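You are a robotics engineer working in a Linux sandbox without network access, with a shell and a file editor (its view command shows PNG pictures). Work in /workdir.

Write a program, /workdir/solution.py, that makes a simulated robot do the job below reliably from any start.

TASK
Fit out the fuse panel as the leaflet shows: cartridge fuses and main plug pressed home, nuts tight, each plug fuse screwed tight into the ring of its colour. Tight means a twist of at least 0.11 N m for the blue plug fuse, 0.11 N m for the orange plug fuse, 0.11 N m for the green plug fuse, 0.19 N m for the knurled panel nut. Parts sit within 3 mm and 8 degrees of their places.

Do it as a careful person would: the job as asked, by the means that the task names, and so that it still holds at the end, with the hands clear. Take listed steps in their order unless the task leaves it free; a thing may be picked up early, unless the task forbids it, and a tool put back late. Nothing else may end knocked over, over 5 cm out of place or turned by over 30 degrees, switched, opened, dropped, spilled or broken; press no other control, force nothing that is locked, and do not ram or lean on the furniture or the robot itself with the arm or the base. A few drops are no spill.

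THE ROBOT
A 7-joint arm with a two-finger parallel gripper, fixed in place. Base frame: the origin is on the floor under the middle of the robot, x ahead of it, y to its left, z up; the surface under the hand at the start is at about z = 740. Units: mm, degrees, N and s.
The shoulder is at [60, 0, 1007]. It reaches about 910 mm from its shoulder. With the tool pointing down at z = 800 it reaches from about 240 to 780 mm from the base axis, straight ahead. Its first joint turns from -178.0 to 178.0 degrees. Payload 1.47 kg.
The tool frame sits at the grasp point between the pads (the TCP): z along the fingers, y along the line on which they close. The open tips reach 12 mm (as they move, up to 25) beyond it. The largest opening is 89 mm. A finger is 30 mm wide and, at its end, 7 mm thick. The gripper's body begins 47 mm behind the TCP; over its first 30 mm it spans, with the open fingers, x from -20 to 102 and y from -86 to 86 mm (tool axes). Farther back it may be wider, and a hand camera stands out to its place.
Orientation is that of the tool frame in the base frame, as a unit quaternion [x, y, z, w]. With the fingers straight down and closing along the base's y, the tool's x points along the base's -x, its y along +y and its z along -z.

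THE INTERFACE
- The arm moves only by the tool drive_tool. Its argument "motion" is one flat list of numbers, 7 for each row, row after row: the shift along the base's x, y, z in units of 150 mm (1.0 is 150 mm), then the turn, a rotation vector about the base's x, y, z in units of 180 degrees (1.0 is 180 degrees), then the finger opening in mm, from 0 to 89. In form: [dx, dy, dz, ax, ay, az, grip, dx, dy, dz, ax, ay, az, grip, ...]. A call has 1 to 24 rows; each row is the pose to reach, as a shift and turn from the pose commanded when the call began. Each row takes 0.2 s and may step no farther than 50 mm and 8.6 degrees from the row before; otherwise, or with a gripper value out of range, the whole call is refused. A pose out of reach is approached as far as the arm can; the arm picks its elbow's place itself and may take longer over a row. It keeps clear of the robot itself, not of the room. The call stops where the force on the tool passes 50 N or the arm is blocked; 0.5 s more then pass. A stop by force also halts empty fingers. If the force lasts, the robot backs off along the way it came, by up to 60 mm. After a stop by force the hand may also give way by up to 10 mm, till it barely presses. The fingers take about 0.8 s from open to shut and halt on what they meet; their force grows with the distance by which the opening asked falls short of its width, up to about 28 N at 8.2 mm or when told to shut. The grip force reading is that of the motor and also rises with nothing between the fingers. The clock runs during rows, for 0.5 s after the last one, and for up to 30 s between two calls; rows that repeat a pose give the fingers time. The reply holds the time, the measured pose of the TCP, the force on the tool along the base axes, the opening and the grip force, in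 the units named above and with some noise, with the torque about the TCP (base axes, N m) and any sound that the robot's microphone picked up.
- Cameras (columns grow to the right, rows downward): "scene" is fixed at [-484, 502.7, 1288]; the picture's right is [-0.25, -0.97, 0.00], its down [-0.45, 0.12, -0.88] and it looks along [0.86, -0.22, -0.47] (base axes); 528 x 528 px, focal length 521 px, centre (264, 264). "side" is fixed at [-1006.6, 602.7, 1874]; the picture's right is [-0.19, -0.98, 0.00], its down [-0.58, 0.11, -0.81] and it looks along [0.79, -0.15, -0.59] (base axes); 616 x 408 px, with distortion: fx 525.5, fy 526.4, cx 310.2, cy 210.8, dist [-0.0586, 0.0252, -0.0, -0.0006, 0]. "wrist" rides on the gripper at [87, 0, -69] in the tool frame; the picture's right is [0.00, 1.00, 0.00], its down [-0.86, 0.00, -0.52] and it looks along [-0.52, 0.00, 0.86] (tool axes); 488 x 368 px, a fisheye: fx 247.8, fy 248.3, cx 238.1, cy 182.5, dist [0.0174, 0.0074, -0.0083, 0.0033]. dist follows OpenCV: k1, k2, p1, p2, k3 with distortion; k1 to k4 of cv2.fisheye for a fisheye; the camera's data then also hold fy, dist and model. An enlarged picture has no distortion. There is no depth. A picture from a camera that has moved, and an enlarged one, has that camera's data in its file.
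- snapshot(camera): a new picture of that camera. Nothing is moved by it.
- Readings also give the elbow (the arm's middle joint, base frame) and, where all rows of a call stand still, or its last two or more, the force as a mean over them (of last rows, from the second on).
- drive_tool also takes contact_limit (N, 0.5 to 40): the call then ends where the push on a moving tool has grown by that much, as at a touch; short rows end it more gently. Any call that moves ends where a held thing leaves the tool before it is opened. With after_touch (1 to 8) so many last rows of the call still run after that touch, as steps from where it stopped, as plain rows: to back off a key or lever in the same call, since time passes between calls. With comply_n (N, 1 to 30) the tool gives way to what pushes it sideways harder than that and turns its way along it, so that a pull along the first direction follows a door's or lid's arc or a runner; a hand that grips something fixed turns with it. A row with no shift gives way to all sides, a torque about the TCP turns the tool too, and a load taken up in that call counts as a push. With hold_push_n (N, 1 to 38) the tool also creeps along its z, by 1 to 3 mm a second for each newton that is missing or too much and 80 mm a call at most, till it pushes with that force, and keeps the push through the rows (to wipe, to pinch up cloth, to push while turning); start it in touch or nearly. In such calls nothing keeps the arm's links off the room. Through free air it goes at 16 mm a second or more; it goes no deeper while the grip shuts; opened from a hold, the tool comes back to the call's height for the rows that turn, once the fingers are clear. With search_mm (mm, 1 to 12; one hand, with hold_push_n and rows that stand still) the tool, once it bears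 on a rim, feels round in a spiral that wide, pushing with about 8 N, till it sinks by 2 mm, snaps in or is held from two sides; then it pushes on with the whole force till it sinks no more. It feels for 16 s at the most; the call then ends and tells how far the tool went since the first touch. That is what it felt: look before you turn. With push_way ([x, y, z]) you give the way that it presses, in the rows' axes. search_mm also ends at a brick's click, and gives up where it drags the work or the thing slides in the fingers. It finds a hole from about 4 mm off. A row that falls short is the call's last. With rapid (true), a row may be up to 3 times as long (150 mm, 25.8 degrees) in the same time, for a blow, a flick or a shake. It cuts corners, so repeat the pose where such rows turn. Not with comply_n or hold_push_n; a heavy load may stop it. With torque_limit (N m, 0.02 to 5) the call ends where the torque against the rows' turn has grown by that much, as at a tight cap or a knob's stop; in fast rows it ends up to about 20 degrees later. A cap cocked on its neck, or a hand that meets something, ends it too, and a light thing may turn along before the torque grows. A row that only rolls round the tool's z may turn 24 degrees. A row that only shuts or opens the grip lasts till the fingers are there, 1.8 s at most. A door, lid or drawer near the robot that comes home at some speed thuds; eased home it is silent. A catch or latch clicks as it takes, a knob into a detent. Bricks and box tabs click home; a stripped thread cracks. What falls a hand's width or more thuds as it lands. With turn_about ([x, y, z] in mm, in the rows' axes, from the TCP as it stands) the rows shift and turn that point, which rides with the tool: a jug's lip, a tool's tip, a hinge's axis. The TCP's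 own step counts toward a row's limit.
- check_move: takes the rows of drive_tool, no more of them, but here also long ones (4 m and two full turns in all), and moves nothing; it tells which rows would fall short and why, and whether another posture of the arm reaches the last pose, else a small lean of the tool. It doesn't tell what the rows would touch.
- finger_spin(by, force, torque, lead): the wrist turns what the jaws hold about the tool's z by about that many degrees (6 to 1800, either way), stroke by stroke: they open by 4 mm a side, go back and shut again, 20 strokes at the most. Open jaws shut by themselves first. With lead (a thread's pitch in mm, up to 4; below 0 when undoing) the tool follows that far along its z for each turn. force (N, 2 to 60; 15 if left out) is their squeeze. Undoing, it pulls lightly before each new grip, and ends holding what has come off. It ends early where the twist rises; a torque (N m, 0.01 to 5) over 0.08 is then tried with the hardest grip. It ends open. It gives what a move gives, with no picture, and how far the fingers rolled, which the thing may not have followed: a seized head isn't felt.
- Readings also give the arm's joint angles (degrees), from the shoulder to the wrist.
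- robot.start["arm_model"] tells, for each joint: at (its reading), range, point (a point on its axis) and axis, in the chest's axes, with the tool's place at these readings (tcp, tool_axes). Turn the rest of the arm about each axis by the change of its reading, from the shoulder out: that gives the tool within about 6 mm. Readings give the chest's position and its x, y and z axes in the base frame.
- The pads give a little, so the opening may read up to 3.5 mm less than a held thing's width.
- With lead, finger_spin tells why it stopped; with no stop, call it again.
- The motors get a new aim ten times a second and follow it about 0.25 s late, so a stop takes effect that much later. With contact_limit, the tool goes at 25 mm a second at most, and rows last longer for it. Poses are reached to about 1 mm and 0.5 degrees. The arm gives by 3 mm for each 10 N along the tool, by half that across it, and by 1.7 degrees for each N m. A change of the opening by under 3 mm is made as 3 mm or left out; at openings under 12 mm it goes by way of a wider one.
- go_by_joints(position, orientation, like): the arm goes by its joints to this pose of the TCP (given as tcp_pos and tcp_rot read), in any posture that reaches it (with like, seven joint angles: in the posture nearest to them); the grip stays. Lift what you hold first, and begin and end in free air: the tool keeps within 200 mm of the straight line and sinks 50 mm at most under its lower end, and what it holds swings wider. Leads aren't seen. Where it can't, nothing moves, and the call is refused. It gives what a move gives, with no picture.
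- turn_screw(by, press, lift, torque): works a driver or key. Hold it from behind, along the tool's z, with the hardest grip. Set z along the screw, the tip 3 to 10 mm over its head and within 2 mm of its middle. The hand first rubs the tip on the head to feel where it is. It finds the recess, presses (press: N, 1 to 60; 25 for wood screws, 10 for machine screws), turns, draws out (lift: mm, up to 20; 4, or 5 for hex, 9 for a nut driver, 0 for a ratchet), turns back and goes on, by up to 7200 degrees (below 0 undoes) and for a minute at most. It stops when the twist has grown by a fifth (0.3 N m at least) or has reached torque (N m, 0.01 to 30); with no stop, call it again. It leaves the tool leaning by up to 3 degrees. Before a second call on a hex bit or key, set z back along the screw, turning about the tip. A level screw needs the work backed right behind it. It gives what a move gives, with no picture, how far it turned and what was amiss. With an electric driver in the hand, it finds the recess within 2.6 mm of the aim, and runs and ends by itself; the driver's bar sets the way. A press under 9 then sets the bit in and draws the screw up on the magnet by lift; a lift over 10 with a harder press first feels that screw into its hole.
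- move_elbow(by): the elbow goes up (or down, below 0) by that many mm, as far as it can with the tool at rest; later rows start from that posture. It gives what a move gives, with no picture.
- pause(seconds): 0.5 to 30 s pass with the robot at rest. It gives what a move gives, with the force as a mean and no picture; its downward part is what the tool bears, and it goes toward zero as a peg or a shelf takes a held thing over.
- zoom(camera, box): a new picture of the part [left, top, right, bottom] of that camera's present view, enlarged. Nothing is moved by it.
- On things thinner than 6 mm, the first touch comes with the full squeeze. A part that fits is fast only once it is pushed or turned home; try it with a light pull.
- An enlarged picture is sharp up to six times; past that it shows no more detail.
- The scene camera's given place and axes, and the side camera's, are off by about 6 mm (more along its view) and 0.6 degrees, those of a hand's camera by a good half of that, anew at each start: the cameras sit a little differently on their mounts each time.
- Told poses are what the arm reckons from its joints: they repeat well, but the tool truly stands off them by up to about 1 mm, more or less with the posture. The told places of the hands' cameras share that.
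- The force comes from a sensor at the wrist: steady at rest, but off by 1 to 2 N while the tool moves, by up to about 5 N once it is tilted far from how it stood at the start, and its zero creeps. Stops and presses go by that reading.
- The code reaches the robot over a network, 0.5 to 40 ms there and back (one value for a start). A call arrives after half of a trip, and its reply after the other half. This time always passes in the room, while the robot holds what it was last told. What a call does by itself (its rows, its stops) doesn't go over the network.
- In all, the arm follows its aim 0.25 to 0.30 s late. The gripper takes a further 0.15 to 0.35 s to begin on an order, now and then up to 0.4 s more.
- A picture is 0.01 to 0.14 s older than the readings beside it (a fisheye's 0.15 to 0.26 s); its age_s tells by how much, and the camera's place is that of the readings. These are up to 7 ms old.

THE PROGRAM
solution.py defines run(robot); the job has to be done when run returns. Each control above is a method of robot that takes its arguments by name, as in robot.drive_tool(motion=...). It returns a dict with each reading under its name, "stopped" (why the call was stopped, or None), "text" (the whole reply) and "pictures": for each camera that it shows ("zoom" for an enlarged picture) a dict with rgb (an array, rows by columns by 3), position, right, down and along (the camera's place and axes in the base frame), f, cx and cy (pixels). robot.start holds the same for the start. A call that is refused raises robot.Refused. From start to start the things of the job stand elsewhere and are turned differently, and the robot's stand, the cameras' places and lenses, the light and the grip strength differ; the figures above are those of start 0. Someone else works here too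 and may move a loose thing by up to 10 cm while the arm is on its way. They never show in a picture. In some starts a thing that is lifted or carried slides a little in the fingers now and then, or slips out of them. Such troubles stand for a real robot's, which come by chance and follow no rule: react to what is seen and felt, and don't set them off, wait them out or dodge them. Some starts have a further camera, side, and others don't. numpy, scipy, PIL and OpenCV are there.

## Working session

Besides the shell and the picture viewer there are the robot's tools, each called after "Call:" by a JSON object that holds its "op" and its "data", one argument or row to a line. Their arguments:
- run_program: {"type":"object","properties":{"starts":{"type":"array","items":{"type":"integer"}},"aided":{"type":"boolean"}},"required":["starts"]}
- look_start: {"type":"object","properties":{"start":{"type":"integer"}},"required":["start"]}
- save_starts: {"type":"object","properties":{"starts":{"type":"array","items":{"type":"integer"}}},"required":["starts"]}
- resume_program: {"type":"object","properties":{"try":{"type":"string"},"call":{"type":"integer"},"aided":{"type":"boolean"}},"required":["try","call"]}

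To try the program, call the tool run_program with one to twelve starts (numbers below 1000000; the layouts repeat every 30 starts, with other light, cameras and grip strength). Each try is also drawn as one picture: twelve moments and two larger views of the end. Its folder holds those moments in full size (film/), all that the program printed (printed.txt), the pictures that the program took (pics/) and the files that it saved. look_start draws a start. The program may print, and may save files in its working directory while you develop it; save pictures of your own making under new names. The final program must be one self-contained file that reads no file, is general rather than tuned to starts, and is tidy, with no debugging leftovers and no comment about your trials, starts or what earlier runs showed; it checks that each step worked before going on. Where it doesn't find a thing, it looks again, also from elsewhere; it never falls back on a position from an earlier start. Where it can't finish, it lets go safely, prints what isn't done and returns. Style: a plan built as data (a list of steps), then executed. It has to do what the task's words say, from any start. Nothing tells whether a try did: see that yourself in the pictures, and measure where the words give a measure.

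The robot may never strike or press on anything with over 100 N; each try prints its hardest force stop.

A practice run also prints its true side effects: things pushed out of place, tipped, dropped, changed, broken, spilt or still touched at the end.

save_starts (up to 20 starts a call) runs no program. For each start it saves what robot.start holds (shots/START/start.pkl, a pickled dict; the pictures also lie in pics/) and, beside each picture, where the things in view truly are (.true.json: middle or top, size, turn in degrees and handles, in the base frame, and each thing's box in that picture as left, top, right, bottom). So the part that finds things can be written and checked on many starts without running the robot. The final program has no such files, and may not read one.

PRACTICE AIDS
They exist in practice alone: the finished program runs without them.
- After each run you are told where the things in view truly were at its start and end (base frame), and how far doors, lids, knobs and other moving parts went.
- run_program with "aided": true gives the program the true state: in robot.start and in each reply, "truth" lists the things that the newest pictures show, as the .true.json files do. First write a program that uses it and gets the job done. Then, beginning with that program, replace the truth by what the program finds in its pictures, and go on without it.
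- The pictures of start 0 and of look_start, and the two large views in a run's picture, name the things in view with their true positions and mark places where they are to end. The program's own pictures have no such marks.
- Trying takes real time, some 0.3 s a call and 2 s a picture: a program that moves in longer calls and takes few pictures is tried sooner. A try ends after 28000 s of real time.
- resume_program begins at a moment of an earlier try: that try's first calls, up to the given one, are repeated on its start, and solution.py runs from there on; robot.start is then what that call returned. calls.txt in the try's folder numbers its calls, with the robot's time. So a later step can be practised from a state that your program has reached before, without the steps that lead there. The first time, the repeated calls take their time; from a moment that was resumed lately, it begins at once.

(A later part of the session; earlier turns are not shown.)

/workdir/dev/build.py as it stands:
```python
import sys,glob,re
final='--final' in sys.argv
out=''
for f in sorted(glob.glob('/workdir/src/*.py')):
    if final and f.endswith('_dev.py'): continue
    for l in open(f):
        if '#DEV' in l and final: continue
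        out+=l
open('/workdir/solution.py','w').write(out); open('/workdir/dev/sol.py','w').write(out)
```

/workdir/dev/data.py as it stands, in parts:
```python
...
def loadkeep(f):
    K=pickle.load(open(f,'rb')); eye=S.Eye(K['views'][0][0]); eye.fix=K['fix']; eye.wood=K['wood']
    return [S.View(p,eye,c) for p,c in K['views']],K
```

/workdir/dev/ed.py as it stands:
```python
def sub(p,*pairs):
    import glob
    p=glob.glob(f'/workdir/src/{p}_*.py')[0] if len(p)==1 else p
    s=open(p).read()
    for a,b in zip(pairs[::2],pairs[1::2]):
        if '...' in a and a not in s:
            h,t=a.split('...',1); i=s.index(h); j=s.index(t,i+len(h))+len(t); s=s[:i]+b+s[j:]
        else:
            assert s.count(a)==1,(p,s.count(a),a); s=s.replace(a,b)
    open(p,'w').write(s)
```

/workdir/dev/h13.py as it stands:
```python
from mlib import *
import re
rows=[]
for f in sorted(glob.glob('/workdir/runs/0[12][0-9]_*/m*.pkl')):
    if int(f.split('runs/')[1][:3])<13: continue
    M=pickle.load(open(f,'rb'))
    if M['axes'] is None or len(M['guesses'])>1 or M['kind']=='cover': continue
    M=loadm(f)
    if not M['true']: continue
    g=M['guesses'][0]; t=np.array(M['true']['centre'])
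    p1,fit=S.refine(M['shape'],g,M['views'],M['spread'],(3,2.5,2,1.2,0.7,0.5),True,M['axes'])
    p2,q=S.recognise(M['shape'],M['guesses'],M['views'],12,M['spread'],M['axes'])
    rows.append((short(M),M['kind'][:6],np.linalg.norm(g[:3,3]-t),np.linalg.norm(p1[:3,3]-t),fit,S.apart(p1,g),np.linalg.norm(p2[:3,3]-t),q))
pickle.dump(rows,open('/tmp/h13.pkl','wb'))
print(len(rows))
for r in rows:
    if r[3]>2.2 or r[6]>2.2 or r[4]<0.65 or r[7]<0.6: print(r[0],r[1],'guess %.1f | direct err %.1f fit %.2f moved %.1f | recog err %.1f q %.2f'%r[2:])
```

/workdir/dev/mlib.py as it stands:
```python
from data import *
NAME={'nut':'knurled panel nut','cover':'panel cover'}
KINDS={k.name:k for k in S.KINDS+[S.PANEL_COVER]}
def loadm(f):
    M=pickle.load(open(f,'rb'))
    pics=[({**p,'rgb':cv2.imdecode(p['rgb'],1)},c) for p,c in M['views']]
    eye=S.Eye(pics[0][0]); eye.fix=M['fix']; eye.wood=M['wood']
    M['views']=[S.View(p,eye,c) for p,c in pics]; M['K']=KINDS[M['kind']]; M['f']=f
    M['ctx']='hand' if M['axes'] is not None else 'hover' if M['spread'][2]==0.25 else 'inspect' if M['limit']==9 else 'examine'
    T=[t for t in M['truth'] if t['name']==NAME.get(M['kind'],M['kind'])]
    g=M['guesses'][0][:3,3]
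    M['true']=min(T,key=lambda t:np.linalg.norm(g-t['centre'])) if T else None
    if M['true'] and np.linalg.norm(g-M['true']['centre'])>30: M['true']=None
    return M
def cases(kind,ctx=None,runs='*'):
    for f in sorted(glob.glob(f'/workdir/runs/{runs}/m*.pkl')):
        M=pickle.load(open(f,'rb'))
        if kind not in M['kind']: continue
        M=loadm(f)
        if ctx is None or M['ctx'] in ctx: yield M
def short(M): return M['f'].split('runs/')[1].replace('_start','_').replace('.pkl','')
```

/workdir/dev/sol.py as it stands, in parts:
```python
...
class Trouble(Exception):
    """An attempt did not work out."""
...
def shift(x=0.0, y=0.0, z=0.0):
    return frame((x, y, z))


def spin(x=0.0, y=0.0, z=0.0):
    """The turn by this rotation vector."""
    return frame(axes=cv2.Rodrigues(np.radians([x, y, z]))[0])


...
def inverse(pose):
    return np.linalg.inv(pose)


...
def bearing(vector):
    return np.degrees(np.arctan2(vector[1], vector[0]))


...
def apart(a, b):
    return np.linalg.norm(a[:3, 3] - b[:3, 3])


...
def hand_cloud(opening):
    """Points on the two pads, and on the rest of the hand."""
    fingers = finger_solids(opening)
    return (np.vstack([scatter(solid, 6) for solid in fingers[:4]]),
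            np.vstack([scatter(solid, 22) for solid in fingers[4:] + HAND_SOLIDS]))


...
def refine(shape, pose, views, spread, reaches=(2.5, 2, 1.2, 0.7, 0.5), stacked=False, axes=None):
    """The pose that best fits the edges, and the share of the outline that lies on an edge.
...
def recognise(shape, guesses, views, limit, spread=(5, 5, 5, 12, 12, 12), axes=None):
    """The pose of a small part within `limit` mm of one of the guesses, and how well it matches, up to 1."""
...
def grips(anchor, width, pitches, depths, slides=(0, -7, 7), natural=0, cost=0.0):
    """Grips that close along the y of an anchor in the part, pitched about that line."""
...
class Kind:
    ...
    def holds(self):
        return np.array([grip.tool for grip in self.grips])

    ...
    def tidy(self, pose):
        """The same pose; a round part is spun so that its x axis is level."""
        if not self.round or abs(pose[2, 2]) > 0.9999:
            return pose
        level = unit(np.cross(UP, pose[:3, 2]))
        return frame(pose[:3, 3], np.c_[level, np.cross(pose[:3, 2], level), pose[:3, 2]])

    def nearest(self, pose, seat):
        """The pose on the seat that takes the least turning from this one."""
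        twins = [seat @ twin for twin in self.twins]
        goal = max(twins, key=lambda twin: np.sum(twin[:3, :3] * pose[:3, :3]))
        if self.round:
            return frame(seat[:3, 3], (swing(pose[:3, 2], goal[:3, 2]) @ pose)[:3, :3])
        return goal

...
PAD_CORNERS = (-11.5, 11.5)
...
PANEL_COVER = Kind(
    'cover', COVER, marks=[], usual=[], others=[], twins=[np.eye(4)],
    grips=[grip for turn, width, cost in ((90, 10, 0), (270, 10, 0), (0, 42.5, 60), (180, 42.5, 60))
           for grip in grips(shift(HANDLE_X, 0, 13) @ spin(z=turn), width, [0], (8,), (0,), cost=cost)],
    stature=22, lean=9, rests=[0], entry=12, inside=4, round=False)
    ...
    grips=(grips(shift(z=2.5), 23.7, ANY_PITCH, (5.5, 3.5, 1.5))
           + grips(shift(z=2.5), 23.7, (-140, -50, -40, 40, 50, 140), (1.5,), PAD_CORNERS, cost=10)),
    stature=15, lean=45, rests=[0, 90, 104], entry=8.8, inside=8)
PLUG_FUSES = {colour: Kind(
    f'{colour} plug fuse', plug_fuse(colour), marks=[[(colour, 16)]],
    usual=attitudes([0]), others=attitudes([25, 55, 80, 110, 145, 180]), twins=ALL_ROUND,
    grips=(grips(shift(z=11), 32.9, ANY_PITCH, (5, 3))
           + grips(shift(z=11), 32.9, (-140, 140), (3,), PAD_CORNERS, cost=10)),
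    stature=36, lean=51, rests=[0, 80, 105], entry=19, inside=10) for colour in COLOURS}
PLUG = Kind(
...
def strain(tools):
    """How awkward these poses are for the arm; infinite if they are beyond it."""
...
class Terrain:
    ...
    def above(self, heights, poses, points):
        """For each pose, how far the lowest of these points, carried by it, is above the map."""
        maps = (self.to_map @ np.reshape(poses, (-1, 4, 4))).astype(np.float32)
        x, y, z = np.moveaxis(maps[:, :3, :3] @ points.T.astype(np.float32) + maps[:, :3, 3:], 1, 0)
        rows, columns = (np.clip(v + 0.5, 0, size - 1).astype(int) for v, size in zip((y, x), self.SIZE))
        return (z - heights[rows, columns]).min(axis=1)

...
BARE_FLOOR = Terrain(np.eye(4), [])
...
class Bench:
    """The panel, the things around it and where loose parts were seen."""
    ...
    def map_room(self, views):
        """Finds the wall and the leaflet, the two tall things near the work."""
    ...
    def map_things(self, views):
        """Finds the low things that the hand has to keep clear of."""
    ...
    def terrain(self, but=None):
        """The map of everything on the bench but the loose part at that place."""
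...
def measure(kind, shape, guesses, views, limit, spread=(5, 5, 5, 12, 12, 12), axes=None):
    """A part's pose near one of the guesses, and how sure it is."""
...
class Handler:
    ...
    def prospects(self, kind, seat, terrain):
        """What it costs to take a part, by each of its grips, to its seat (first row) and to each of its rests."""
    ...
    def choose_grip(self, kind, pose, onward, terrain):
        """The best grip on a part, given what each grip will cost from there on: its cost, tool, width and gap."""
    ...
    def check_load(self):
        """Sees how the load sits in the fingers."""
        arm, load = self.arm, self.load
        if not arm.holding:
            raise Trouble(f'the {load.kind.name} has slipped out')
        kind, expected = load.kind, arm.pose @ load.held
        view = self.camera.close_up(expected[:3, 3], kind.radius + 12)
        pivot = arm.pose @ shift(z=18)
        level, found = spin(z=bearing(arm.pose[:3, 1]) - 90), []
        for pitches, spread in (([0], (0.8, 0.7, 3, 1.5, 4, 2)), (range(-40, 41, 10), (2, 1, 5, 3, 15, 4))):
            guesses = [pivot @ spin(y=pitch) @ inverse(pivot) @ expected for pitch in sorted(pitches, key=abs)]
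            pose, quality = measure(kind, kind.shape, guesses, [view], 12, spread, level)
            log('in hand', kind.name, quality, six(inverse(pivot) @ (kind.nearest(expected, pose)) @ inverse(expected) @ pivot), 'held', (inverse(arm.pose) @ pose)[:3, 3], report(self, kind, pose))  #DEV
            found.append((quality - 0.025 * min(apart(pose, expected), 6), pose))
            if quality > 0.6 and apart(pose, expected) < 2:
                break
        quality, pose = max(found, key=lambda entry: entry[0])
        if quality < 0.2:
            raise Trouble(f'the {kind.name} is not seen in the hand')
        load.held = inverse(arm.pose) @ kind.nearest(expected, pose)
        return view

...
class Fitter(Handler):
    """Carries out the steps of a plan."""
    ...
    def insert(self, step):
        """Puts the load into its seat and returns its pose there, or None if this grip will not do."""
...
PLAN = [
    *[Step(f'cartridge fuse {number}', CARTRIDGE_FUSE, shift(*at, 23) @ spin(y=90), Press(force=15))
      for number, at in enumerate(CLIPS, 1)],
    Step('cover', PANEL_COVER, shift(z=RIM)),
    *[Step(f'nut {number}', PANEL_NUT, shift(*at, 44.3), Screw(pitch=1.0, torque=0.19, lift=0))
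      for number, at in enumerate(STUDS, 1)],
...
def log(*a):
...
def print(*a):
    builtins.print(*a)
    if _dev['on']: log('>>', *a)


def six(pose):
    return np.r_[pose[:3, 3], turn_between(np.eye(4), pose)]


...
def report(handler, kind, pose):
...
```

```bash
cd /workdir; cat > /tmp/e1.py <<'EOF'
import sys; sys.path.insert(0,'/workdir/dev')
from ed import sub
sub('d', "(1.5,), PAD_CORNERS, cost=10)),", "(1.5,), PAD_CORNERS, cost=10)\n           + grips(spin(x=90), 14.6, [0], (4,), (0, -8, 8), cost=60)),",
 "(3,), PAD_CORNERS, cost=10)),", "(3,), PAD_CORNERS, cost=10)\n           + grips(spin(x=90), 36.3, [0], (5,), (0, -8, 8), cost=60)),")
sub('g', "pose, quality = measure(kind, kind.shape, guesses, [view], 12, spread, level)", "pose, quality = measure(kind, kind.shape, guesses, [view], 9, spread, level)")
EOF
python3 /tmp/e1.py; python3 dev/build.py; cd dev; sed -i "s/M\['views'\],12,/M['views'],9,/" h13.py; sed -i "s/if r\[3\]>2.2 or r\[6\]>2.2 or r\[4\]<0.65 or r\[7\]<0.6/if r[6]>2.2/" h13.py; timeout 560 python3 h13.py; grep -n "limit'\]==9" mlib.py
```

```text
291
013_7/m077 green  guess 4.7 | direct err 5.1 fit 0.48 moved 0.4 | recog err 4.7 q 0.49
013_7/m081 green  guess 9.1 | direct err 7.5 fit 0.42 moved 2.3 | recog err 7.9 q 0.43
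013_7/m085 green  guess 3.4 | direct err 3.6 fit 0.47 moved 0.4 | recog err 3.3 q 0.48
013_9/m101 main p guess 2.2 | direct err 2.4 fit 0.90 moved 0.3 | recog err 2.4 q 0.90
014_11/m006 cartri guess 2.4 | direct err 2.4 fit 0.99 moved 0.5 | recog err 2.4 q 0.99
014_11/m028 nut guess 2.6 | direct err 2.5 fit 0.84 moved 0.4 | recog err 2.5 q 0.84
014_11/m038 nut guess 5.0 | direct err 4.3 fit 0.88 moved 2.3 | recog err 3.4 q 0.88
014_11/m047 blue p guess 5.3 | direct err 4.1 fit 0.90 moved 2.2 | recog err 3.3 q 0.90
014_12/m006 cartri guess 4.0 | direct err 4.0 fit 1.00 moved 3.1 | recog err 2.3 q 1.00
014_13/m078 main p guess 2.4 | direct err 2.5 fit 0.99 moved 0.2 | recog err 2.5 q 0.99
014_2/m076 main p guess 2.2 | direct err 3.3 fit 0.68 moved 1.9 | recog err 3.3 q 0.68
015_16/m049 nut guess 5.1 | direct err 0.6 fit 0.62 moved 4.6 | recog err 3.6 q 0.65
020_41/m033 nut guess 1.1 | direct err 3.5 fit 0.54 moved 2.5 | recog err 3.0 q 0.55
025_37/m061 nut guess 0.4 | direct err 0.7 fit 0.52 moved 0.7 | recog err 10.1 q 0.47
9:    M['ctx']='hand' if M['axes'] is not None else 'hover' if M['spread'][2]==0.25 else 'inspect' if M['limit']==9 else 'examine'
```

```bash
cd /workdir; cat > /tmp/e1.py <<'EOF'
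import sys; sys.path.insert(0,'/workdir/dev')
from ed import sub
sub('g', "        pivot = arm.pose @ shift(z=18)\n...            raise Trouble(f'the {kind.name} is not seen in the hand')\n", '''        pivot, level = arm.pose @ shift(z=18), spin(z=bearing(arm.pose[:3, 1]) - 90)
        steady, loose = (0.8, 0.7, 3, 1.5, 4, 2), (2, 1, 5, 3, 15, 4)
        found = [refine(kind.shape, expected, [view], steady, stacked=kind is not PANEL_COVER, axes=level)]
        for pitches, spread in (([0], steady), (range(-40, 41, 10), loose)):
            guesses = [pivot @ spin(y=pitch) @ inverse(pivot) @ expected for pitch in sorted(pitches, key=abs)]
            pose, quality = measure(kind, kind.shape, guesses, [view], 10, spread, level)
            log('in hand', kind.name, quality, found[0][1], six(inverse(pivot) @ (kind.nearest(expected, pose)) @ inverse(expected) @ pivot), 'held', (inverse(arm.pose) @ pose)[:3, 3], report(self, kind, pose))  #DEV
            found.append((pose, quality))
            if quality > 0.6 and apart(pose, expected) < 2:
                break
        pose, quality = max(found, key=lambda entry: entry[1] - 0.025 * min(apart(entry[0], expected), 6))
        if quality < 0.25:
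            raise Trouble(f'the {kind.name} is not seen in the hand')
''')
EOF
python3 /tmp/e1.py; python3 dev/build.py; cd dev; cat mk.sh; cat > h14.py <<'EOF'
from mlib import *
class A: stance=np.zeros(6)
d='/workdir/runs/025_start34'
views,Kp=loadkeep(sorted(glob.glob(d+'/k*_survey.pkl'))[0]); [v.cover.pop() for v in views]
h=S.Fitter.__new__(S.Fitter); h.arm=A(); h.bad_grips=[]; h.bench=b=S.Bench(Kp['panel']); b.map_room(views); b.map_things(views)
K=S.PLUG_FUSES['orange']
M=loadm(sorted(glob.glob(d+'/m*.pkl'))[-1]); pose,q=S.recognise(M['shape'],M['guesses'],M['views'],M['limit'])
pose=K.tidy(pose); T=b.terrain(); on=h.prospects(K,b.panel@S.PLAN[6].seat,T)
print(on[:,-3:]); print(h.choose_grip(K,pose,on.min(0),T))
EOF
python3 h14.py | tail -12
```

```text
#!/bin/bash
python3 mock.py -v "$@" 2>&1 | grep -E "^grip|not done|robot|cannot|no grip|Error|^rest" | cut -c1-72 | awk '{printf "%s|", ($1=="grip"? int($3)","int($5)",g"$9",p"int($11) : $0"\n")}'
[[  inf   inf   inf]
 [  inf   inf   inf]
 [305.  305.  305. ]
 [457.5 457.5 457.5]]
(np.float64(inf), array([[  0.56,  -0.18,  -0.81, 712.54],
       [  0.82,   0.17,   0.54, 189.7 ],
       [  0.04,  -0.97,   0.25, 753.8 ],
       [  0.  ,   0.  ,   0.  ,   1.  ]]), np.float64(32.9), 16)
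```

```bash
cd /workdir/dev; cat >> h14.py <<'EOF'
print((S.inverse(b.panel)@pose).round(2), (S.inverse(b.panel)@b.things['block'][1]).round(2))
tools=pose@np.array(K.twins)[None]@K.holds[-3:,None]
st=S.strain(tools); print(st.round())
for g,t in zip(*np.where(np.isfinite(st))):
    tool=tools[g,t]; pads,rest=S.hand_cloud(44)
    print(g,t,T.above(T.tight,tool,pads),T.above(T.wide,tool,rest),S.strain(tool@S.shift(z=-55)), S.BARE_FLOOR.above(S.BARE_FLOOR.tight,S.inverse(b.panel)@tool,pads))
EOF
python3 h14.py | tail -32
```

```text
[[  inf   inf   inf]
 [  inf   inf   inf]
 [305.  305.  305. ]
 [457.5 457.5 457.5]]
(np.float64(inf), array([[  0.56,  -0.18,  -0.81, 712.54],
       [  0.82,   0.17,   0.54, 189.7 ],
       [  0.04,  -0.97,   0.25, 753.8 ],
       [  0.  ,   0.  ,   0.  ,   1.  ]]), np.float64(32.9), 16)
[[  0.02   0.25  -0.97 282.04]
 [ -1.     0.    -0.02   9.38]
 [  0.     0.97   0.25  15.57]
 [  0.     0.     0.     1.  ]] [[  1.    -0.    -0.   250.05]
 [  0.     1.     0.   -74.68]
 [  0.    -0.     1.     0.  ]
 [  0.     0.     0.     1.  ]]
[[inf inf inf inf inf inf inf inf inf 14. 11. 11. 33. inf inf inf inf inf inf inf inf inf inf inf]
 [inf inf inf inf inf inf inf inf inf 14. 11.  9. 27. inf inf inf inf inf inf inf inf inf inf inf]
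 [inf inf inf inf inf inf inf inf inf 14. 10. 13. 39. inf inf inf inf inf inf inf inf inf inf inf]]
0 9 [-9.36] [3.14] 14.171441708384158 [-4.86]
0 10 [-3.47] [-616.48] 10.621384594716861 [-2.5]
0 11 [0.59] [-611.59] 10.601460352390447 [0.59]
0 12 [4.21] [-588.53] 43.6807654403154 [4.21]
1 9 [-22.54] [-2.34] 14.18635716261581 [-10.34]
1 10 [-21.67] [-609.6] 10.634402565758643 [-6.38]
1 11 [-23.41] [-613.59] 9.00002235358777 [-1.41]
1 12 [-17.79] [-588.53] 37.394673763588344 [4.21]
2 9 [0.61] [8.61] 14.156754333868502 [0.61]
2 10 [1.37] [-612.61] 10.608548964398159 [1.37]
2 11 [2.59] [-609.58] 12.206629830742216 [2.59]
2 12 [4.21] [-588.53] inf [4.21]
```

```bash
cd /workdir; cat > /tmp/e1.py <<'EOF'
import sys; sys.path.insert(0,'/workdir/dev')
from ed import sub
sub('d', "grips(spin(x=90), 14.6, [0], (4,), (0, -8, 8), cost=60)", "end_grips(14.6)",
 "grips(spin(x=90), 36.3, [0], (5,), (0, -8, 8), cost=60)", "end_grips(36.3)",
 "def attitudes(", '''def end_grips(length):
    """Grips along a part's axis, for when it lies with its side against something."""
    return [grip for tilt in (90, -90) for grip in grips(spin(x=tilt), length, [0], (5, 3), (0, -8, 8), cost=60)]


def attitudes(''')
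EOF
python3 /tmp/e1.py; python3 dev/build.py; cd dev; python3 h14.py | sed -n 5,12p;  bash mk.sh 0 1 2 4 6 7 8 9 10 11 | cut -c1-250
```

```text
(np.float64(inf), array([[  0.56,  -0.18,  -0.81, 712.54],
       [  0.82,   0.17,   0.54, 189.7 ],
       [  0.04,  -0.97,   0.25, 753.8 ],
       [  0.  ,   0.  ,   0.  ,   1.  ]]), np.float64(32.9), 16)
[[  0.02   0.25  -0.97 282.04]
 [ -1.     0.    -0.02   9.38]
 [  0.     0.97   0.25  15.57]
 [  0.     0.     0.     1.  ]] [[  1.    -0.    -0.   250.05]
19,-4,g16,p90|5,-4,g16,p90|1,0,g16,p0|-13,-13,g16,p0|-11,-13,g16,p0|16,-7,g16,p20|not done: plug fuse 1, plug fuse 2, plug fuse 3, plug fuse 4, main plug
|start 0 robot 506 calls 256 pics 52 cpu 30
|19,-4,g16,p90|5,-4,g16,p90|1,0,g16,p0|48,0,g16,p20|-12,-13,g16,p0|6,-10,g16,p10|not done: plug fuse 1, plug fuse 2, plug fuse 3, plug fuse 4, main plug
|start 1 robot 516 calls 262 pics 52 cpu 27
|19,-4,g16,p90|4,-4,g16,p90|2,0,g16,p0|-8,-13,g16,p0|-13,-13,g16,p0|8,-10,g16,p10|not done: plug fuse 1, plug fuse 2, plug fuse 3, plug fuse 4, main plug
|start 2 robot 504 calls 256 pics 52 cpu 30
|19,-4,g16,p90|4,-4,g16,p90|2,0,g16,p0|-13,-13,g16,p0|-13,-13,g16,p0|7,-8,g16,p10|not done: plug fuse 1, plug fuse 2, plug fuse 3, plug fuse 4, main plug
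|start 4 robot 499 calls 254 pics 52 cpu 30
|18,-5,g16,p90|1,-5,g16,p90|18,0,g16,p0|-11,-13,g16,p0|-11,-13,g16,p0|-9,-13,g16,p0|not done: plug fuse 1, plug fuse 2, plug fuse 3, plug fuse 4, main plug
|start 6 robot 504 calls 254 pics 52 cpu 30
|18,-5,g16,p90|3,-5,g16,p90|1,0,g16,p0|20,-7,g16,p10|240,175,g16,p50|rest 0 18.27
|rest 0 12.23
|-6,-6,g16,p0|-8,-8,g16,p0|not done: plug fuse 1, plug fuse 2, plug fuse 3, plug fuse 4, main plug
|start 7 robot 541 calls 279 pics 56 cpu 34
|4,-4,g16,p90|4,-4,g16,p90|1,0,g16,p0|-11,-13,g16,p0|-1,-13,g16,p0|-13,-13,g16,p0|not done: plug fuse 1, plug fuse 2, plug fuse 3, plug fuse 4, main plug
|start 8 robot 505 calls 254 pics 52 cpu 30
|20,-3,g16,p90|3,-3,g16,p90|9,0,g16,p0|6,-13,g16,p0|-3,-12,g16,p0|-9,-13,g16,p0|not done: plug fuse 1, plug fuse 2, plug fuse 3, plug fuse 4, main plug
|start 9 robot 521 calls 269 pics 52 cpu 27
|19,-4,g16,p90|4,-4,g16,p90|15,0,g16,p0|-13,-13,g16,p0|25,-13,g16,p0|8,-10,g16,p10|not done: plug fuse 1, plug fuse 2, plug fuse 3, plug fuse 4, main plug
|start 10 robot 510 calls 261 pics 52 cpu 27
|46,19,g16,p90|3,-4,g16,p90|5,3,g16,p0|-1,-2,g16,p0|-1,-4,g16,p0|10,10,g16,p0|not done: plug fuse 1, plug fuse 2, plug fuse 3, plug fuse 4, main plug
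|start 11 robot 490 calls 253 pics 52 cpu 27
|
```

```bash
cd /workdir; echo '{}' > dev/drops.json; cd dev; bash mk.sh 0 7 | cut -c1-250; sed -i 's/K.holds\[-3:,None\]/K.holds[-12:,None]/; s/; print(st.round())//' h14.py;  python3 h14.py | awk '$4!~/-[0-9][0-9][0-9]/' | tail -22
```

```text
19,-4,g16,p90|5,-4,g16,p90|1,0,g16,p0|-13,-13,g16,p0|-11,-13,g16,p0|16,-7,g16,p20|not done: plug fuse 1, plug fuse 2, plug fuse 3, plug fuse 4, main plug
|start 0 robot 506 calls 256 pics 52 cpu 27
|18,-5,g16,p90|3,-5,g16,p90|1,0,g16,p0|20,-7,g16,p10|240,175,g16,p50|rest 0 18.27
|rest 0 12.23
|-6,-6,g16,p0|-8,-8,g16,p0|not done: plug fuse 1, plug fuse 2, plug fuse 3, plug fuse 4, main plug
|start 7 robot 541 calls 279 pics 56 cpu 28
|
[[  inf   inf   inf]
 [  inf   inf   inf]
 [305.  305.  305. ]
 [457.5 457.5 457.5]]
(np.float64(inf), array([[  0.56,  -0.18,  -0.81, 712.54],
       [  0.82,   0.17,   0.54, 189.7 ],
       [  0.04,  -0.97,   0.25, 753.8 ],
       [  0.  ,   0.  ,   0.  ,   1.  ]]), np.float64(32.9), 16)
[[  0.02   0.25  -0.97 282.04]
 [ -1.     0.    -0.02   9.38]
 [  0.     0.97   0.25  15.57]
 [  0.     0.     0.     1.  ]] [[  1.    -0.    -0.   250.05]
 [  0.     1.     0.   -74.68]
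 [  0.    -0.     1.     0.  ]
 [  0.     0.     0.     1.  ]]
0 9 [-9.36] [3.14] 14.171441708384158 [-4.86]
1 9 [-22.54] [-2.34] 14.18635716261581 [-10.34]
2 9 [0.61] [8.61] 14.156754333868502 [0.61]
3 9 [-13.13] [4.51] 14.179930831007276 [-3.49]
4 9 [-25.5] [-0.97] 14.194927002617701 [-8.97]
5 9 [-2.52] [9.98] 14.16516389866096 [1.98]
```

```bash
cd /workdir; sed -i 's/(5, 3), (0, -8, 8), cost=60/(5, 3), range(-12, 13, 6), cost=60/' src/d_parts.py; python3 dev/build.py; cd dev; python3 h14.py | sed -n 5,5p; python3 mock.py -v 0 2>&1 | tail -12 | cut -c1-200
```

```text
(np.float64(inf), array([[  0.56,  -0.18,  -0.81, 712.54],
    twist 0.46 -139.00 [0 0 0] 806.17
inspect 0.90 at [137.    0.   44.3] tilt 0.0
  sits 0.00 -0.02 0.00
done: nut 2
===== plug fuse 1 0
examine blue plug fuse 0.90 at [ 374.8 -124.5   18. ] tilt 0.0
examine blue plug fuse 0.90 at [ 374.8 -124.5   18. ] tilt 0.0
grip cost 16.59 onward -7.45 width 32.90 gap 16 pitch 20.00 posture [505.97 -95.32  20.    19.9 ]
hover 0.90 [0. 0. 0.]
plug fuse 1: the fingers did not close on the part
not done: plug fuse 1, plug fuse 2, plug fuse 3, plug fuse 4, main plug
start 0 robot 506 calls 256 pics 52 cpu 25
```

```bash
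cd /workdir/dev; grep -n -i "width" mock.py | head; python3 h14.py | awk '$4!~/-[0-9][0-9][0-9]/' | tail -8
```

```text
26:        return dict(t=s.t,tcp_pos=list(s.T[:3,3]),tcp_rot=list(Rot.from_matrix(s.T[:3,:3]).as_quat()),contact_force=[0,0,s.F],moment=[0,0,s.tw],width=s.w,stopped=stop,text=text,pictures={},grasp_force=0,**{'joint angles':[bearing(outward(carry(s.T,(0,0,-247)))),0,0,0,0,0,s.j7]})
41:                    s.held=(p,inverse(T)@p[1]); s.w=min(p[0].grips,key=lambda g:abs(g.width-s.w+10)).width
 [ -1.     0.    -0.02   9.38]
 [  0.     0.97   0.25  15.57]
 [  0.     0.     0.     1.  ]] [[  1.    -0.    -0.   250.05]
 [  0.     1.     0.   -74.68]
 [  0.    -0.     1.     0.  ]
 [  0.     0.     0.     1.  ]]
0 9 [-3.89] [8.61] 14.168834399926162 [0.61]
1 9 [4.72] [12.72] 14.157864921495715 [4.72]
```

```bash
cd /workdir/dev; sed -i 's/s.w=min(p\[0\].grips,key=lambda g:abs(g.width-s.w+10)).width/s.w=min(p[0].grips,key=lambda g:abs(g.width-s.w+10)+100*(1-abs(g.tool[:3,1]@(inverse(p[1])@T)[:3,1]))).width/' mock.py; bash mk.sh 0 7 12 16 | cut -c1-250; cd ..; echo '{"*": {"drops": [["cover",0,170]], "only": ["cartridge fuse 1","cartridge fuse 2","cover"]}}' > dev/drops.json; python3 dev/build.py
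```

```text
19,-4,g16,p90|5,-4,g16,p90|1,0,g16,p0|-13,-13,g16,p0|-11,-13,g16,p0|16,-7,g16,p20|-1,-12,g16,p0|7,-7,g16,p10|-12,-12,g16,p0|1,0,g16,p0|start 0 robot 878 calls 459 pics 92 cpu 35
|18,-5,g16,p90|3,-5,g16,p90|1,0,g16,p0|20,-7,g16,p10|240,175,g16,p50|rest 0 18.27
|rest 0 12.23
|-6,-6,g16,p0|-8,-8,g16,p0|30,4,g16,p30|371,305,g16,p90|not done: plug fuse 3, plug fuse 4, main plug
|start 7 robot 713 calls 368 pics 74 cpu 33
|5,-3,g16,p90|4,-3,g16,p90|13,0,g16,p0|-12,-12,g16,p0|-10,-12,g16,p0|7,-10,g16,p10|-12,-13,g16,p0|-11,-11,g16,p0|17,-7,g16,p20|14,0,g16,p0|start 12 robot 873 calls 452 pics 92 cpu 36
|18,-5,g16,p90|3,-5,g16,p90|1,0,g16,p0|-12,-13,g16,p0|-11,-13,g16,p0|-12,-13,g16,p0|not done: plug fuse 1, plug fuse 2, plug fuse 3, plug fuse 4, main plug
|start 16 robot 503 calls 256 pics 52 cpu 29
|
```

Call:
{"op": "run_program", "data": {
  "starts": [60,61,62,63,64,65],
  "aided": true
}}

```text
start 60: the program ran to its end; ended at 279 s after 172 calls; force stops 0; side effects: none; picture: runs/026_start60/film.png
truly, at the start (base frame, mm): panel cover middle [344.0, 288.0, 751.0], turned -46.0 degrees; cartridge fuse middle [204.0, 498.0, 761.0], turned -45.0 degrees; cartridge fuse middle [237.0, 532.0, 761.0], turned -45.0 degrees; knurled panel nut middle [243.0, 460.0, 755.0], turned -2.0 degrees; knurled panel nut middle [165.0, 462.0, 755.0], turned -64.0 degrees; blue plug fuse middle [483.0, 122.0, 758.0], turned -39.0 degrees; orange plug fuse middle [562.0, 28.0, 758.0], turned -65.0 degrees; green plug fuse middle [742.0, 245.0, 758.0], turned 136.0 degrees; blue plug fuse middle [640.0, 68.0, 758.0], turned 43.0 degrees; main plug middle [97.0, 549.0, 762.0], turned 165.0 degrees; fuse parts board middle [224.0, 519.0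, 752.0], turned -45.0 degrees; green mailer right inner wall middle [3.0, 715.0, 741.0], turned to -0.0 degrees (shut 90.0, open 0.0); projector bulb carton middle [170.0, 792.0, 749.0], turned -41.0 degrees; green mailer right wall top middle [-21.0, 740.0, 741.0], turned to -0.0 degrees (shut 90.0, open 0.0)
truly, at the end (base frame, mm): panel cover middle [463.0, 421.0, 785.0], turned -45.0 degrees; cartridge fuse middle [413.0, 508.0, 763.0], turned -45.0 degrees; cartridge fuse middle [376.0, 471.0, 763.0], turned 135.0 degrees; knurled panel nut middle [243.0, 460.0, 755.0], turned -2.0 degrees; knurled panel nut middle [165.0, 462.0, 755.0], turned -64.0 degrees; blue plug fuse middle [483.0, 122.0, 758.0], turned -39.0 degrees; orange plug fuse middle [562.0, 28.0, 758.0], turned -65.0 degrees; green plug fuse middle [742.0, 245.0, 758.0], turned 136.0 degrees; blue plug fuse middle [640.0, 68.0, 758.0], turned 43.0 degrees; main plug middle [97.0, 549.0, 762.0], turned 165.0 degrees; fuse panel middle [463.0, 421.0, 763.0], turned -45.0 degrees; fuse parts board middle [224.0, 519.0, 752.0], turned -45.0 degrees; drilled fuse block middle [587.0, 191.0, 751.0], turned -45.0 degrees; fuse panel leaflet middle [549.0, 642.0, 873.0], turned -34.0 degrees
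truly, parts that move: green mailer right inner wall turns from 90 (shut) to 0 (open) degrees: -0 at the start, -0 to -0 on the way, -0 at the end; green mailer right wall top turns from 90 (shut) to 0 (open) degrees: -0 at the start, -0 to -0 on the way, -0 at the end; green mailer right outer wall turns from 90 (shut) to 0 (open) degrees: -0 at the start, -0 to -0 on the way, -0 at the end; green mailer right front ear turns from 90 (shut) to 0 (open) degrees: -0 at the start, -0 to -0 on the way, -0 at the end; green mailer right back ear turns from 90 (shut) to 0 (open) degrees: 0 at the start, 0 to 0 on the way, 0 at the end
done: cartridge fuse 1
done: cartridge fuse 2
cover: test drop
done: cover

start 61: the program ran to its end; ended at 279 s after 167 calls; force stops 0; side effects: none; picture: runs/026_start61/film.png
truly, at the start (base frame, mm): panel cover middle [493.0, 34.0, 751.0], turned -87.0 degrees; cartridge fuse middle [562.0, 278.0, 761.0], turned -93.0 degrees; cartridge fuse middle [610.0, 275.0, 761.0], turned -93.0 degrees; knurled panel nut middle [836.0, 224.0, 747.0], turned 72.0 degrees; knurled panel nut middle [558.0, 399.0, 747.0], turned -55.0 degrees; blue plug fuse middle [577.0, -332.0, 758.0], turned 58.0 degrees; orange plug fuse middle [661.0, -344.0, 758.0], turned 3.0 degrees; green plug fuse middle [738.0, -200.0, 758.0], turned 107.0 degrees; blue plug fuse middle [480.0, -262.0, 758.0], turned -34.0 degrees; main plug middle [765.0, 329.0, 762.0], turned 35.0 degrees; fuse panel middle [675.0, 20.0, 763.0], turned -90.0 degrees; fuse parts board middle [591.0, 276.0, 752.0], turned -93.0 degrees; drilled fuse block middle [600.0, -230.0, 751.0], turned -90.0 degrees
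truly, at the end (base frame, mm): panel cover middle [675.0, 20.0, 785.0], turned -90.0 degrees; cartridge fuse middle [701.0, 118.0, 763.0], turned -90.0 degrees; cartridge fuse middle [649.0, 117.0, 763.0], turned 90.0 degrees; knurled panel nut middle [836.0, 224.0, 747.0], turned 72.0 degrees; knurled panel nut middle [558.0, 399.0, 747.0], turned -55.0 degrees; blue plug fuse middle [577.0, -332.0, 758.0], turned 58.0 degrees; orange plug fuse middle [661.0, -344.0, 758.0], turned 3.0 degrees; green plug fuse middle [738.0, -200.0, 758.0], turned 107.0 degrees; blue plug fuse middle [480.0, -262.0, 758.0], turned -34.0 degrees; main plug middle [765.0, 329.0, 762.0], turned 35.0 degrees; fuse panel middle [675.0, 20.0, 763.0], turned -90.0 degrees; fuse parts board middle [592.0, 276.0, 752.0], turned -93.0 degrees; drilled fuse block middle [600.0, -230.0, 751.0], turned -90.0 degrees
truly, parts that move: green mailer right inner wall turns from 90 (shut) to 0 (open) degrees: -0 at the start, -0 to -0 on the way, -0 at the end; green mailer right wall top turns from 90 (shut) to 0 (open) degrees: -0 at the start, -0 to -0 on the way, -0 at the end; green mailer right outer wall turns from 90 (shut) to 0 (open) degrees: -0 at the start, -0 to -0 on the way, -0 at the end; green mailer right front ear turns from 90 (shut) to 0 (open) degrees: -0 at the start, -0 to -0 on the way, -0 at the end; green mailer right back ear turns from 90 (shut) to 0 (open) degrees: 0 at the start, 0 to 0 on the way, 0 at the end
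done: cartridge fuse 1
done: cartridge fuse 2
cover: test drop
done: cover

start 62: the program ran to its end; ended at 276 s after 170 calls; force stops 0; side effects: none; picture: runs/026_start62/film.png
truly, at the start (base frame, mm): panel cover middle [378.0, 267.0, 751.0], turned -38.0 degrees; cartridge fuse middle [248.0, 489.0, 761.0], turned -45.0 degrees; cartridge fuse middle [282.0, 523.0, 761.0], turned -45.0 degrees; knurled panel nut middle [189.0, 362.0, 747.0], turned 38.0 degrees; knurled panel nut middle [169.0, 566.0, 747.0], turned -173.0 degrees; blue plug fuse middle [701.0, 87.0, 758.0], turned -140.0 degrees; orange plug fuse middle [751.0, 128.0, 758.0], turned -14.0 degrees; green plug fuse middle [567.0, 78.0, 758.0], turned -114.0 degrees; blue plug fuse middle [712.0, 227.0, 758.0], turned -20.0 degrees; main plug middle [485.0, 610.0, 762.0], turned -119.0 degrees; fuse parts board middle [269.0, 509.0, 752.0], turned -45.0 degrees; green mailer right inner wall middle [39.0, 680.0, 741.0], turned to -0.0 degrees (shut 90.0, open 0.0); projector bulb carton middle [205.0, 757.0, 749.0], turned -41.0 degrees; fuse panel middle [499.0, 385.0, 763.0], turned -45.0 degrees; green mailer right wall top middle [14.0, 704.0, 741.0], turned to -0.0 degrees (shut 90.0, open 0.0)
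truly, at the end (base frame, mm): panel cover middle [499.0, 386.0, 785.0], turned -45.0 degrees; cartridge fuse middle [448.0, 472.0, 763.0], turned -45.0 degrees; cartridge fuse middle [411.0, 436.0, 763.0], turned 135.0 degrees; knurled panel nut middle [189.0, 362.0, 747.0], turned 38.0 degrees; knurled panel nut middle [169.0, 566.0, 747.0], turned -173.0 degrees; blue plug fuse middle [701.0, 87.0, 758.0], turned -140.0 degrees; orange plug fuse middle [751.0, 128.0, 758.0], turned -14.0 degrees; green plug fuse middle [567.0, 78.0, 758.0], turned -114.0 degrees; blue plug fuse middle [712.0, 227.0, 758.0], turned -20.0 degrees; main plug middle [485.0, 610.0, 762.0], turned -119.0 degrees; fuse panel middle [499.0, 385.0, 763.0], turned -45.0 degrees; fuse parts board middle [271.0, 511.0, 752.0], turned -45.0 degrees; drilled fuse block middle [622.0, 156.0, 751.0], turned -45.0 degrees; fuse panel leaflet middle [741.0, 478.0, 873.0], turned -57.0 degrees
truly, parts that move: green mailer right inner wall turns from 90 (shut) to 0 (open) degrees: -0 at the start, -0 to -0 on the way, -0 at the end; green mailer right wall top turns from 90 (shut) to 0 (open) degrees: -0 at the start, -0 to -0 on the way, -0 at the end; green mailer right outer wall turns from 90 (shut) to 0 (open) degrees: -0 at the start, -0 to -0 on the way, -0 at the end; green mailer right front ear turns from 90 (shut) to 0 (open) degrees: -0 at the start, -0 to -0 on the way, -0 at the end; green mailer right back ear turns from 90 (shut) to 0 (open) degrees: 0 at the start, 0 to 0 on the way, 0 at the end
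done: cartridge fuse 1
done: cartridge fuse 2
cover: test drop
done: cover

start 63: the program ran to its end; ended at 281 s after 171 calls; force stops 0; side effects: none; picture: runs/026_start63/film.png
truly, at the start (base frame, mm): panel cover middle [379.0, 184.0, 751.0], turned -45.0 degrees; cartridge fuse middle [242.0, 435.0, 761.0], turned -45.0 degrees; cartridge fuse middle [276.0, 469.0, 761.0], turned -45.0 degrees; knurled panel nut middle [339.0, 618.0, 747.0], turned 3.0 degrees; knurled panel nut middle [193.0, 285.0, 747.0], turned -112.0 degrees; blue plug fuse middle [663.0, -14.0, 758.0], turned 12.0 degrees; orange plug fuse middle [748.0, 137.0, 758.0], turned 97.0 degrees; green plug fuse middle [594.0, -37.0, 758.0], turned 38.0 degrees; blue plug fuse middle [700.0, 181.0, 758.0], turned -36.0 degrees; main plug middle [240.0, 543.0, 762.0], turned 164.0 degrees; drilled fuse block middle [622.0, 85.0, 751.0], turned -45.0 degrees; fuse panel middle [499.0, 315.0, 763.0], turned -45.0 degrees
truly, at the end (base frame, mm): panel cover middle [499.0, 315.0, 785.0], turned -45.0 degrees; cartridge fuse middle [412.0, 364.0, 763.0], turned 135.0 degrees; cartridge fuse middle [448.0, 402.0, 763.0], turned -45.0 degrees; knurled panel nut middle [339.0, 618.0, 747.0], turned 3.0 degrees; knurled panel nut middle [193.0, 285.0, 747.0], turned -112.0 degrees; blue plug fuse middle [663.0, -14.0, 758.0], turned 12.0 degrees; orange plug fuse middle [748.0, 137.0, 758.0], turned 97.0 degrees; green plug fuse middle [594.0, -37.0, 758.0], turned 38.0 degrees; blue plug fuse middle [700.0, 181.0, 758.0], turned -36.0 degrees; main plug middle [240.0, 543.0, 762.0], turned 164.0 degrees; fuse panel middle [499.0, 315.0, 763.0], turned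 -45.0 degrees; fuse parts board middle [263.0, 456.0, 752.0], turned -45.0 degrees; drilled fuse block middle [622.0, 85.0, 751.0], turned -45.0 degrees; fuse panel leaflet middle [670.0, 483.0, 873.0], turned -46.0 degrees
truly, parts that move: green mailer right inner wall turns from 90 (shut) to 0 (open) degrees: -0 at the start, -0 to -0 on the way, -0 at the end; green mailer right wall top turns from 90 (shut) to 0 (open) degrees: -0 at the start, -0 to -0 on the way, -0 at the end; green mailer right outer wall turns from 90 (shut) to 0 (open) degrees: -0 at the start, -0 to -0 on the way, -0 at the end; green mailer right front ear turns from 90 (shut) to 0 (open) degrees: -0 at the start, -0 to -0 on the way, -0 at the end; green mailer right back ear turns from 90 (shut) to 0 (open) degrees: 0 at the start, 0 to 0 on the way, 0 at the end
done: cartridge fuse 1
done: cartridge fuse 2
cover: test drop
done: cover

start 64: the program ran to its end; ended at 278 s after 171 calls; force stops 0; side effects: none; picture: runs/026_start64/film.png
truly, at the start (base frame, mm): panel cover middle [368.0, 256.0, 751.0], turned -45.0 degrees; cartridge fuse middle [242.0, 467.0, 761.0], turned -41.0 degrees; cartridge fuse middle [273.0, 503.0, 761.0], turned -41.0 degrees; knurled panel nut middle [70.0, 532.0, 747.0], turned -42.0 degrees; knurled panel nut middle [198.0, 621.0, 747.0], turned -99.0 degrees; blue plug fuse middle [499.0, 90.0, 758.0], turned -87.0 degrees; orange plug fuse middle [727.0, 106.0, 758.0], turned 19.0 degrees; green plug fuse middle [562.0, 43.0, 758.0], turned -175.0 degrees; blue plug fuse middle [752.0, 213.0, 758.0], turned 71.0 degrees; main plug middle [332.0, 671.0, 762.0], turned -139.0 degrees; fuse panel middle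 [499.0, 385.0, 763.0], turned -45.0 degrees; drilled fuse block middle [622.0, 156.0, 751.0], turned -45.0 degrees; fuse parts board middle [261.0, 489.0, 752.0], turned -41.0 degrees
truly, at the end (base frame, mm): panel cover middle [499.0, 387.0, 785.0], turned -45.0 degrees; cartridge fuse middle [448.0, 473.0, 763.0], turned -45.0 degrees; cartridge fuse middle [411.0, 436.0, 763.0], turned 135.0 degrees; knurled panel nut middle [70.0, 532.0, 747.0], turned -42.0 degrees; knurled panel nut middle [198.0, 621.0, 747.0], turned -99.0 degrees; blue plug fuse middle [499.0, 90.0, 758.0], turned -87.0 degrees; orange plug fuse middle [727.0, 106.0, 758.0], turned 19.0 degrees; green plug fuse middle [562.0, 43.0, 758.0], turned -175.0 degrees; blue plug fuse middle [752.0, 213.0, 758.0], turned 71.0 degrees; main plug middle [332.0, 671.0, 762.0], turned -139.0 degrees; fuse panel middle [499.0, 385.0, 763.0], turned -45.0 degrees; fuse parts board middle [261.0, 489.0, 752.0], turned -41.0 degrees; drilled fuse block middle [622.0, 156.0, 751.0], turned -45.0 degrees; fuse panel leaflet middle [641.0, 563.0, 873.0], turned -59.0 degrees
truly, parts that move: green mailer right inner wall turns from 90 (shut) to 0 (open) degrees: -0 at the start, -0 to -0 on the way, -0 at the end; green mailer right wall top turns from 90 (shut) to 0 (open) degrees: -0 at the start, -0 to -0 on the way, -0 at the end; green mailer right outer wall turns from 90 (shut) to 0 (open) degrees: -0 at the start, -0 to -0 on the way, -0 at the end; green mailer right front ear turns from 90 (shut) to 0 (open) degrees: -0 at the start, -0 to -0 on the way, -0 at the end; green mailer right back ear turns from 90 (shut) to 0 (open) degrees: 0 at the start, 0 to 0 on the way, 0 at the end
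done: cartridge fuse 1
done: cartridge fuse 2
cover: test drop
done: cover

start 65: the program ran to its end; ended at 276 s after 169 calls; force stops 0; side effects: none; picture: runs/026_start65/film.png
truly, at the start (base frame, mm): panel cover middle [342.0, 372.0, 751.0], turned -40.0 degrees; cartridge fuse middle [234.0, 614.0, 761.0], turned -42.0 degrees; cartridge fuse middle [266.0, 650.0, 761.0], turned -42.0 degrees; knurled panel nut middle [141.0, 679.0, 747.0], turned -81.0 degrees; knurled panel nut middle [60.0, 688.0, 747.0], turned -129.0 degrees; blue plug fuse middle [666.0, 365.0, 758.0], turned -21.0 degrees; orange plug fuse middle [562.0, 83.0, 758.0], turned -42.0 degrees; green plug fuse middle [725.0, 326.0, 758.0], turned 178.0 degrees; blue plug fuse middle [526.0, 151.0, 758.0], turned -50.0 degrees; main plug middle [207.0, 526.0, 770.0], turned -56.0 degrees; drilled fuse block middle [587.0, 262.0, 751.0], turned -45.0 degrees
truly, at the end (base frame, mm): panel cover middle [464.0, 493.0, 785.0], turned -45.0 degrees; cartridge fuse middle [376.0, 542.0, 763.0], turned 135.0 degrees; cartridge fuse middle [413.0, 579.0, 763.0], turned -45.0 degrees; knurled panel nut middle [141.0, 679.0, 747.0], turned -81.0 degrees; knurled panel nut middle [60.0, 688.0, 747.0], turned -129.0 degrees; blue plug fuse middle [666.0, 365.0, 758.0], turned -21.0 degrees; orange plug fuse middle [562.0, 83.0, 758.0], turned -42.0 degrees; green plug fuse middle [725.0, 326.0, 758.0], turned 178.0 degrees; blue plug fuse middle [526.0, 151.0, 758.0], turned -50.0 degrees; main plug middle [208.0, 527.0, 770.0], turned -56.0 degrees; fuse panel middle [463.0, 491.0, 763.0], turned -45.0 degrees; fuse parts board middle [254.0, 637.0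, 752.0], turned -42.0 degrees; drilled fuse block middle [587.0, 262.0, 751.0], turned -45.0 degrees; fuse panel leaflet middle [686.0, 596.0, 873.0], turned -39.0 degrees
truly, parts that move: green mailer right inner wall turns from 90 (shut) to 0 (open) degrees: -0 at the start, -0 to -0 on the way, -0 at the end; green mailer right wall top turns from 90 (shut) to 0 (open) degrees: -0 at the start, -0 to -0 on the way, -0 at the end; green mailer right outer wall turns from 90 (shut) to 0 (open) degrees: -0 at the start, -0 to -0 on the way, -0 at the end; green mailer right front ear turns from 90 (shut) to 0 (open) degrees: -0 at the start, -0 to -0 on the way, -0 at the end; green mailer right back ear turns from 90 (shut) to 0 (open) degrees: 0 at the start, 0 to 0 on the way, 0 at the end
done: cartridge fuse 1
done: cartridge fuse 2
cover: test drop
done: cover
```

```bash
cd /workdir; echo '{}' > dev/drops.json; cd dev; sed -i 's/+100\*(1-abs(g.tool\[:3,1\]@(inverse(p\[1\])@T)\[:3,1\]))/+100*abs(abs(g.tool[2,1])-abs((inverse(p[1])@T)[2,1]))/' mock.py; python3 mock.py -v 7 2>&1 | grep -A22 "===== plug fuse 3 0" | cut -c1-150; bash mk.sh 16
```

```text
===== plug fuse 3 0
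examine green plug fuse 0.90 at [352.1 -96.2  15. ] tilt 80.0
examine green plug fuse 0.90 at [352.1 -96.2  15. ] tilt 80.0
grip cost 371.96 onward 305.00 width 32.90 gap 16 pitch 90.00 posture [ 633.86 -120.52   10.      8.57]
hover 0.90 [0. 0. 0.]
rest 80 36.37
in hand green plug fuse 0.90 0.00 [-0.07  0.   -0.39 -0.   -0.    0.  ] held [11.    0.   19.46] at [ 110.  -130.    44.2] tilt 80.0
rest 80 23.24
set down at [ 110.  -130.    15.4] tilt 80.0
examine green plug fuse 0.90 at [ 110.  -130.    15.4] tilt 80.0
examine green plug fuse 0.90 at [ 110.  -130.    15.4] tilt 80.0
grip cost 37.07 onward 1.68 width 32.90 gap 16 pitch 40.00 posture [334.3    5.11  40.     2.52]
hover 0.90 [0. 0. 0.]
in hand green plug fuse 0.90 0.00 [ 0.  0. -0. -0. -0. -0.] held [ 7.07 -0.   27.88] at [ 35. -32.  78.] tilt 0.0
  felt [0. 0.] height 5.00 side [0. 0.] [0. 0.] [0 0 0]
  stroke 334.05 left 1.66 z 807.12 off [0. 0.] [0 0 0] twist 0 32.90 0 None
  stroke 171.88 left -0.06 z 805.40 off [ 0. -0.] [0 0 0] twist 0.12 32.90 0 torque
    twist 0.42 -137.13 [0 0 0] 805.40
inspect 0.90 at [ 35.  -32.   34.9] tilt 0.0
  sits 0.00 -0.06 0.00
done: plug fuse 3
===== plug fuse 4 0
examine blue plug fuse 0.90 at [ 234.8 -223.4   18. ] tilt 0.0
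18,-5,g16,p90|3,-5,g16,p90|1,0,g16,p0|-12,-13,g16,p0|-11,-13,g16,p0|-12,-13,g16,p0|-5,-13,g16,p0|7,-13,g16,p0|13,-10,g16,p10|2,0,g16,p0|start 16 robot 860 calls 446 pics 92 cpu 22
|
```

```bash
cd /workdir; python3 dev/build.py; cat dev/stats.py; rm -rf runs/00[1-9]_* ; du -sh runs
```

```text
import sys,glob,re,numpy as np
np.set_printoptions(precision=2,suppress=True,linewidth=220)
for run in sorted(glob.glob(f'/workdir/runs/{sys.argv[1]}_start*'),key=lambda f:int(f.split('start')[1])):
    step=None; tw={}; felt={}; sits={}; F=[]; odd=[]; q=[]
    for l in open(run+'/log.txt'):
        w=l.split()
        if len(w)<2: continue
        if w[1]=='=====': step=' '.join(w[2:-1])
        elif w[1]=='twist': tw.setdefault(step,[]).append(float(w[2]))
        elif w[1]=='felt': felt.setdefault(step,[]).append(float(l.split('height')[1].split()[0]))
        elif w[1]=='sits': sits[step]=[float(v) for v in w[2:5]]
        elif w[1]=='stroke': F.append(np.linalg.norm(np.array(re.findall(r'\[(.*?)\]',l)[-1].split(),float)))
        elif w[1]=='inspect': q.append(float(w[2]))
        elif w[1]=='!' and 'stopped in' not in l and 'snap' not in l: odd.append(l[:110].strip())
    print(run.split('/')[-1],'t',l.split()[0],'strokes',len(F),'maxF %.1f'%max(F,default=0),'insp q',np.sort(q)[:3])
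    print('  tw',' | '.join(f'{k[0]}{k[-1]} n{len(v)} {np.mean(v[-3:]):.2f} max{max(v):.2f}' for k,v in tw.items()))
    print('  felt',' | '.join(' '.join(f'{h:.1f}' for h in v) for v in felt.values()))
    if sits: print('  sits max',np.abs(np.array(list(sits.values()))).max(0))
    for o in odd[:6]: print('   ',re.sub(' +',' ',o))
4.5G	runs
```

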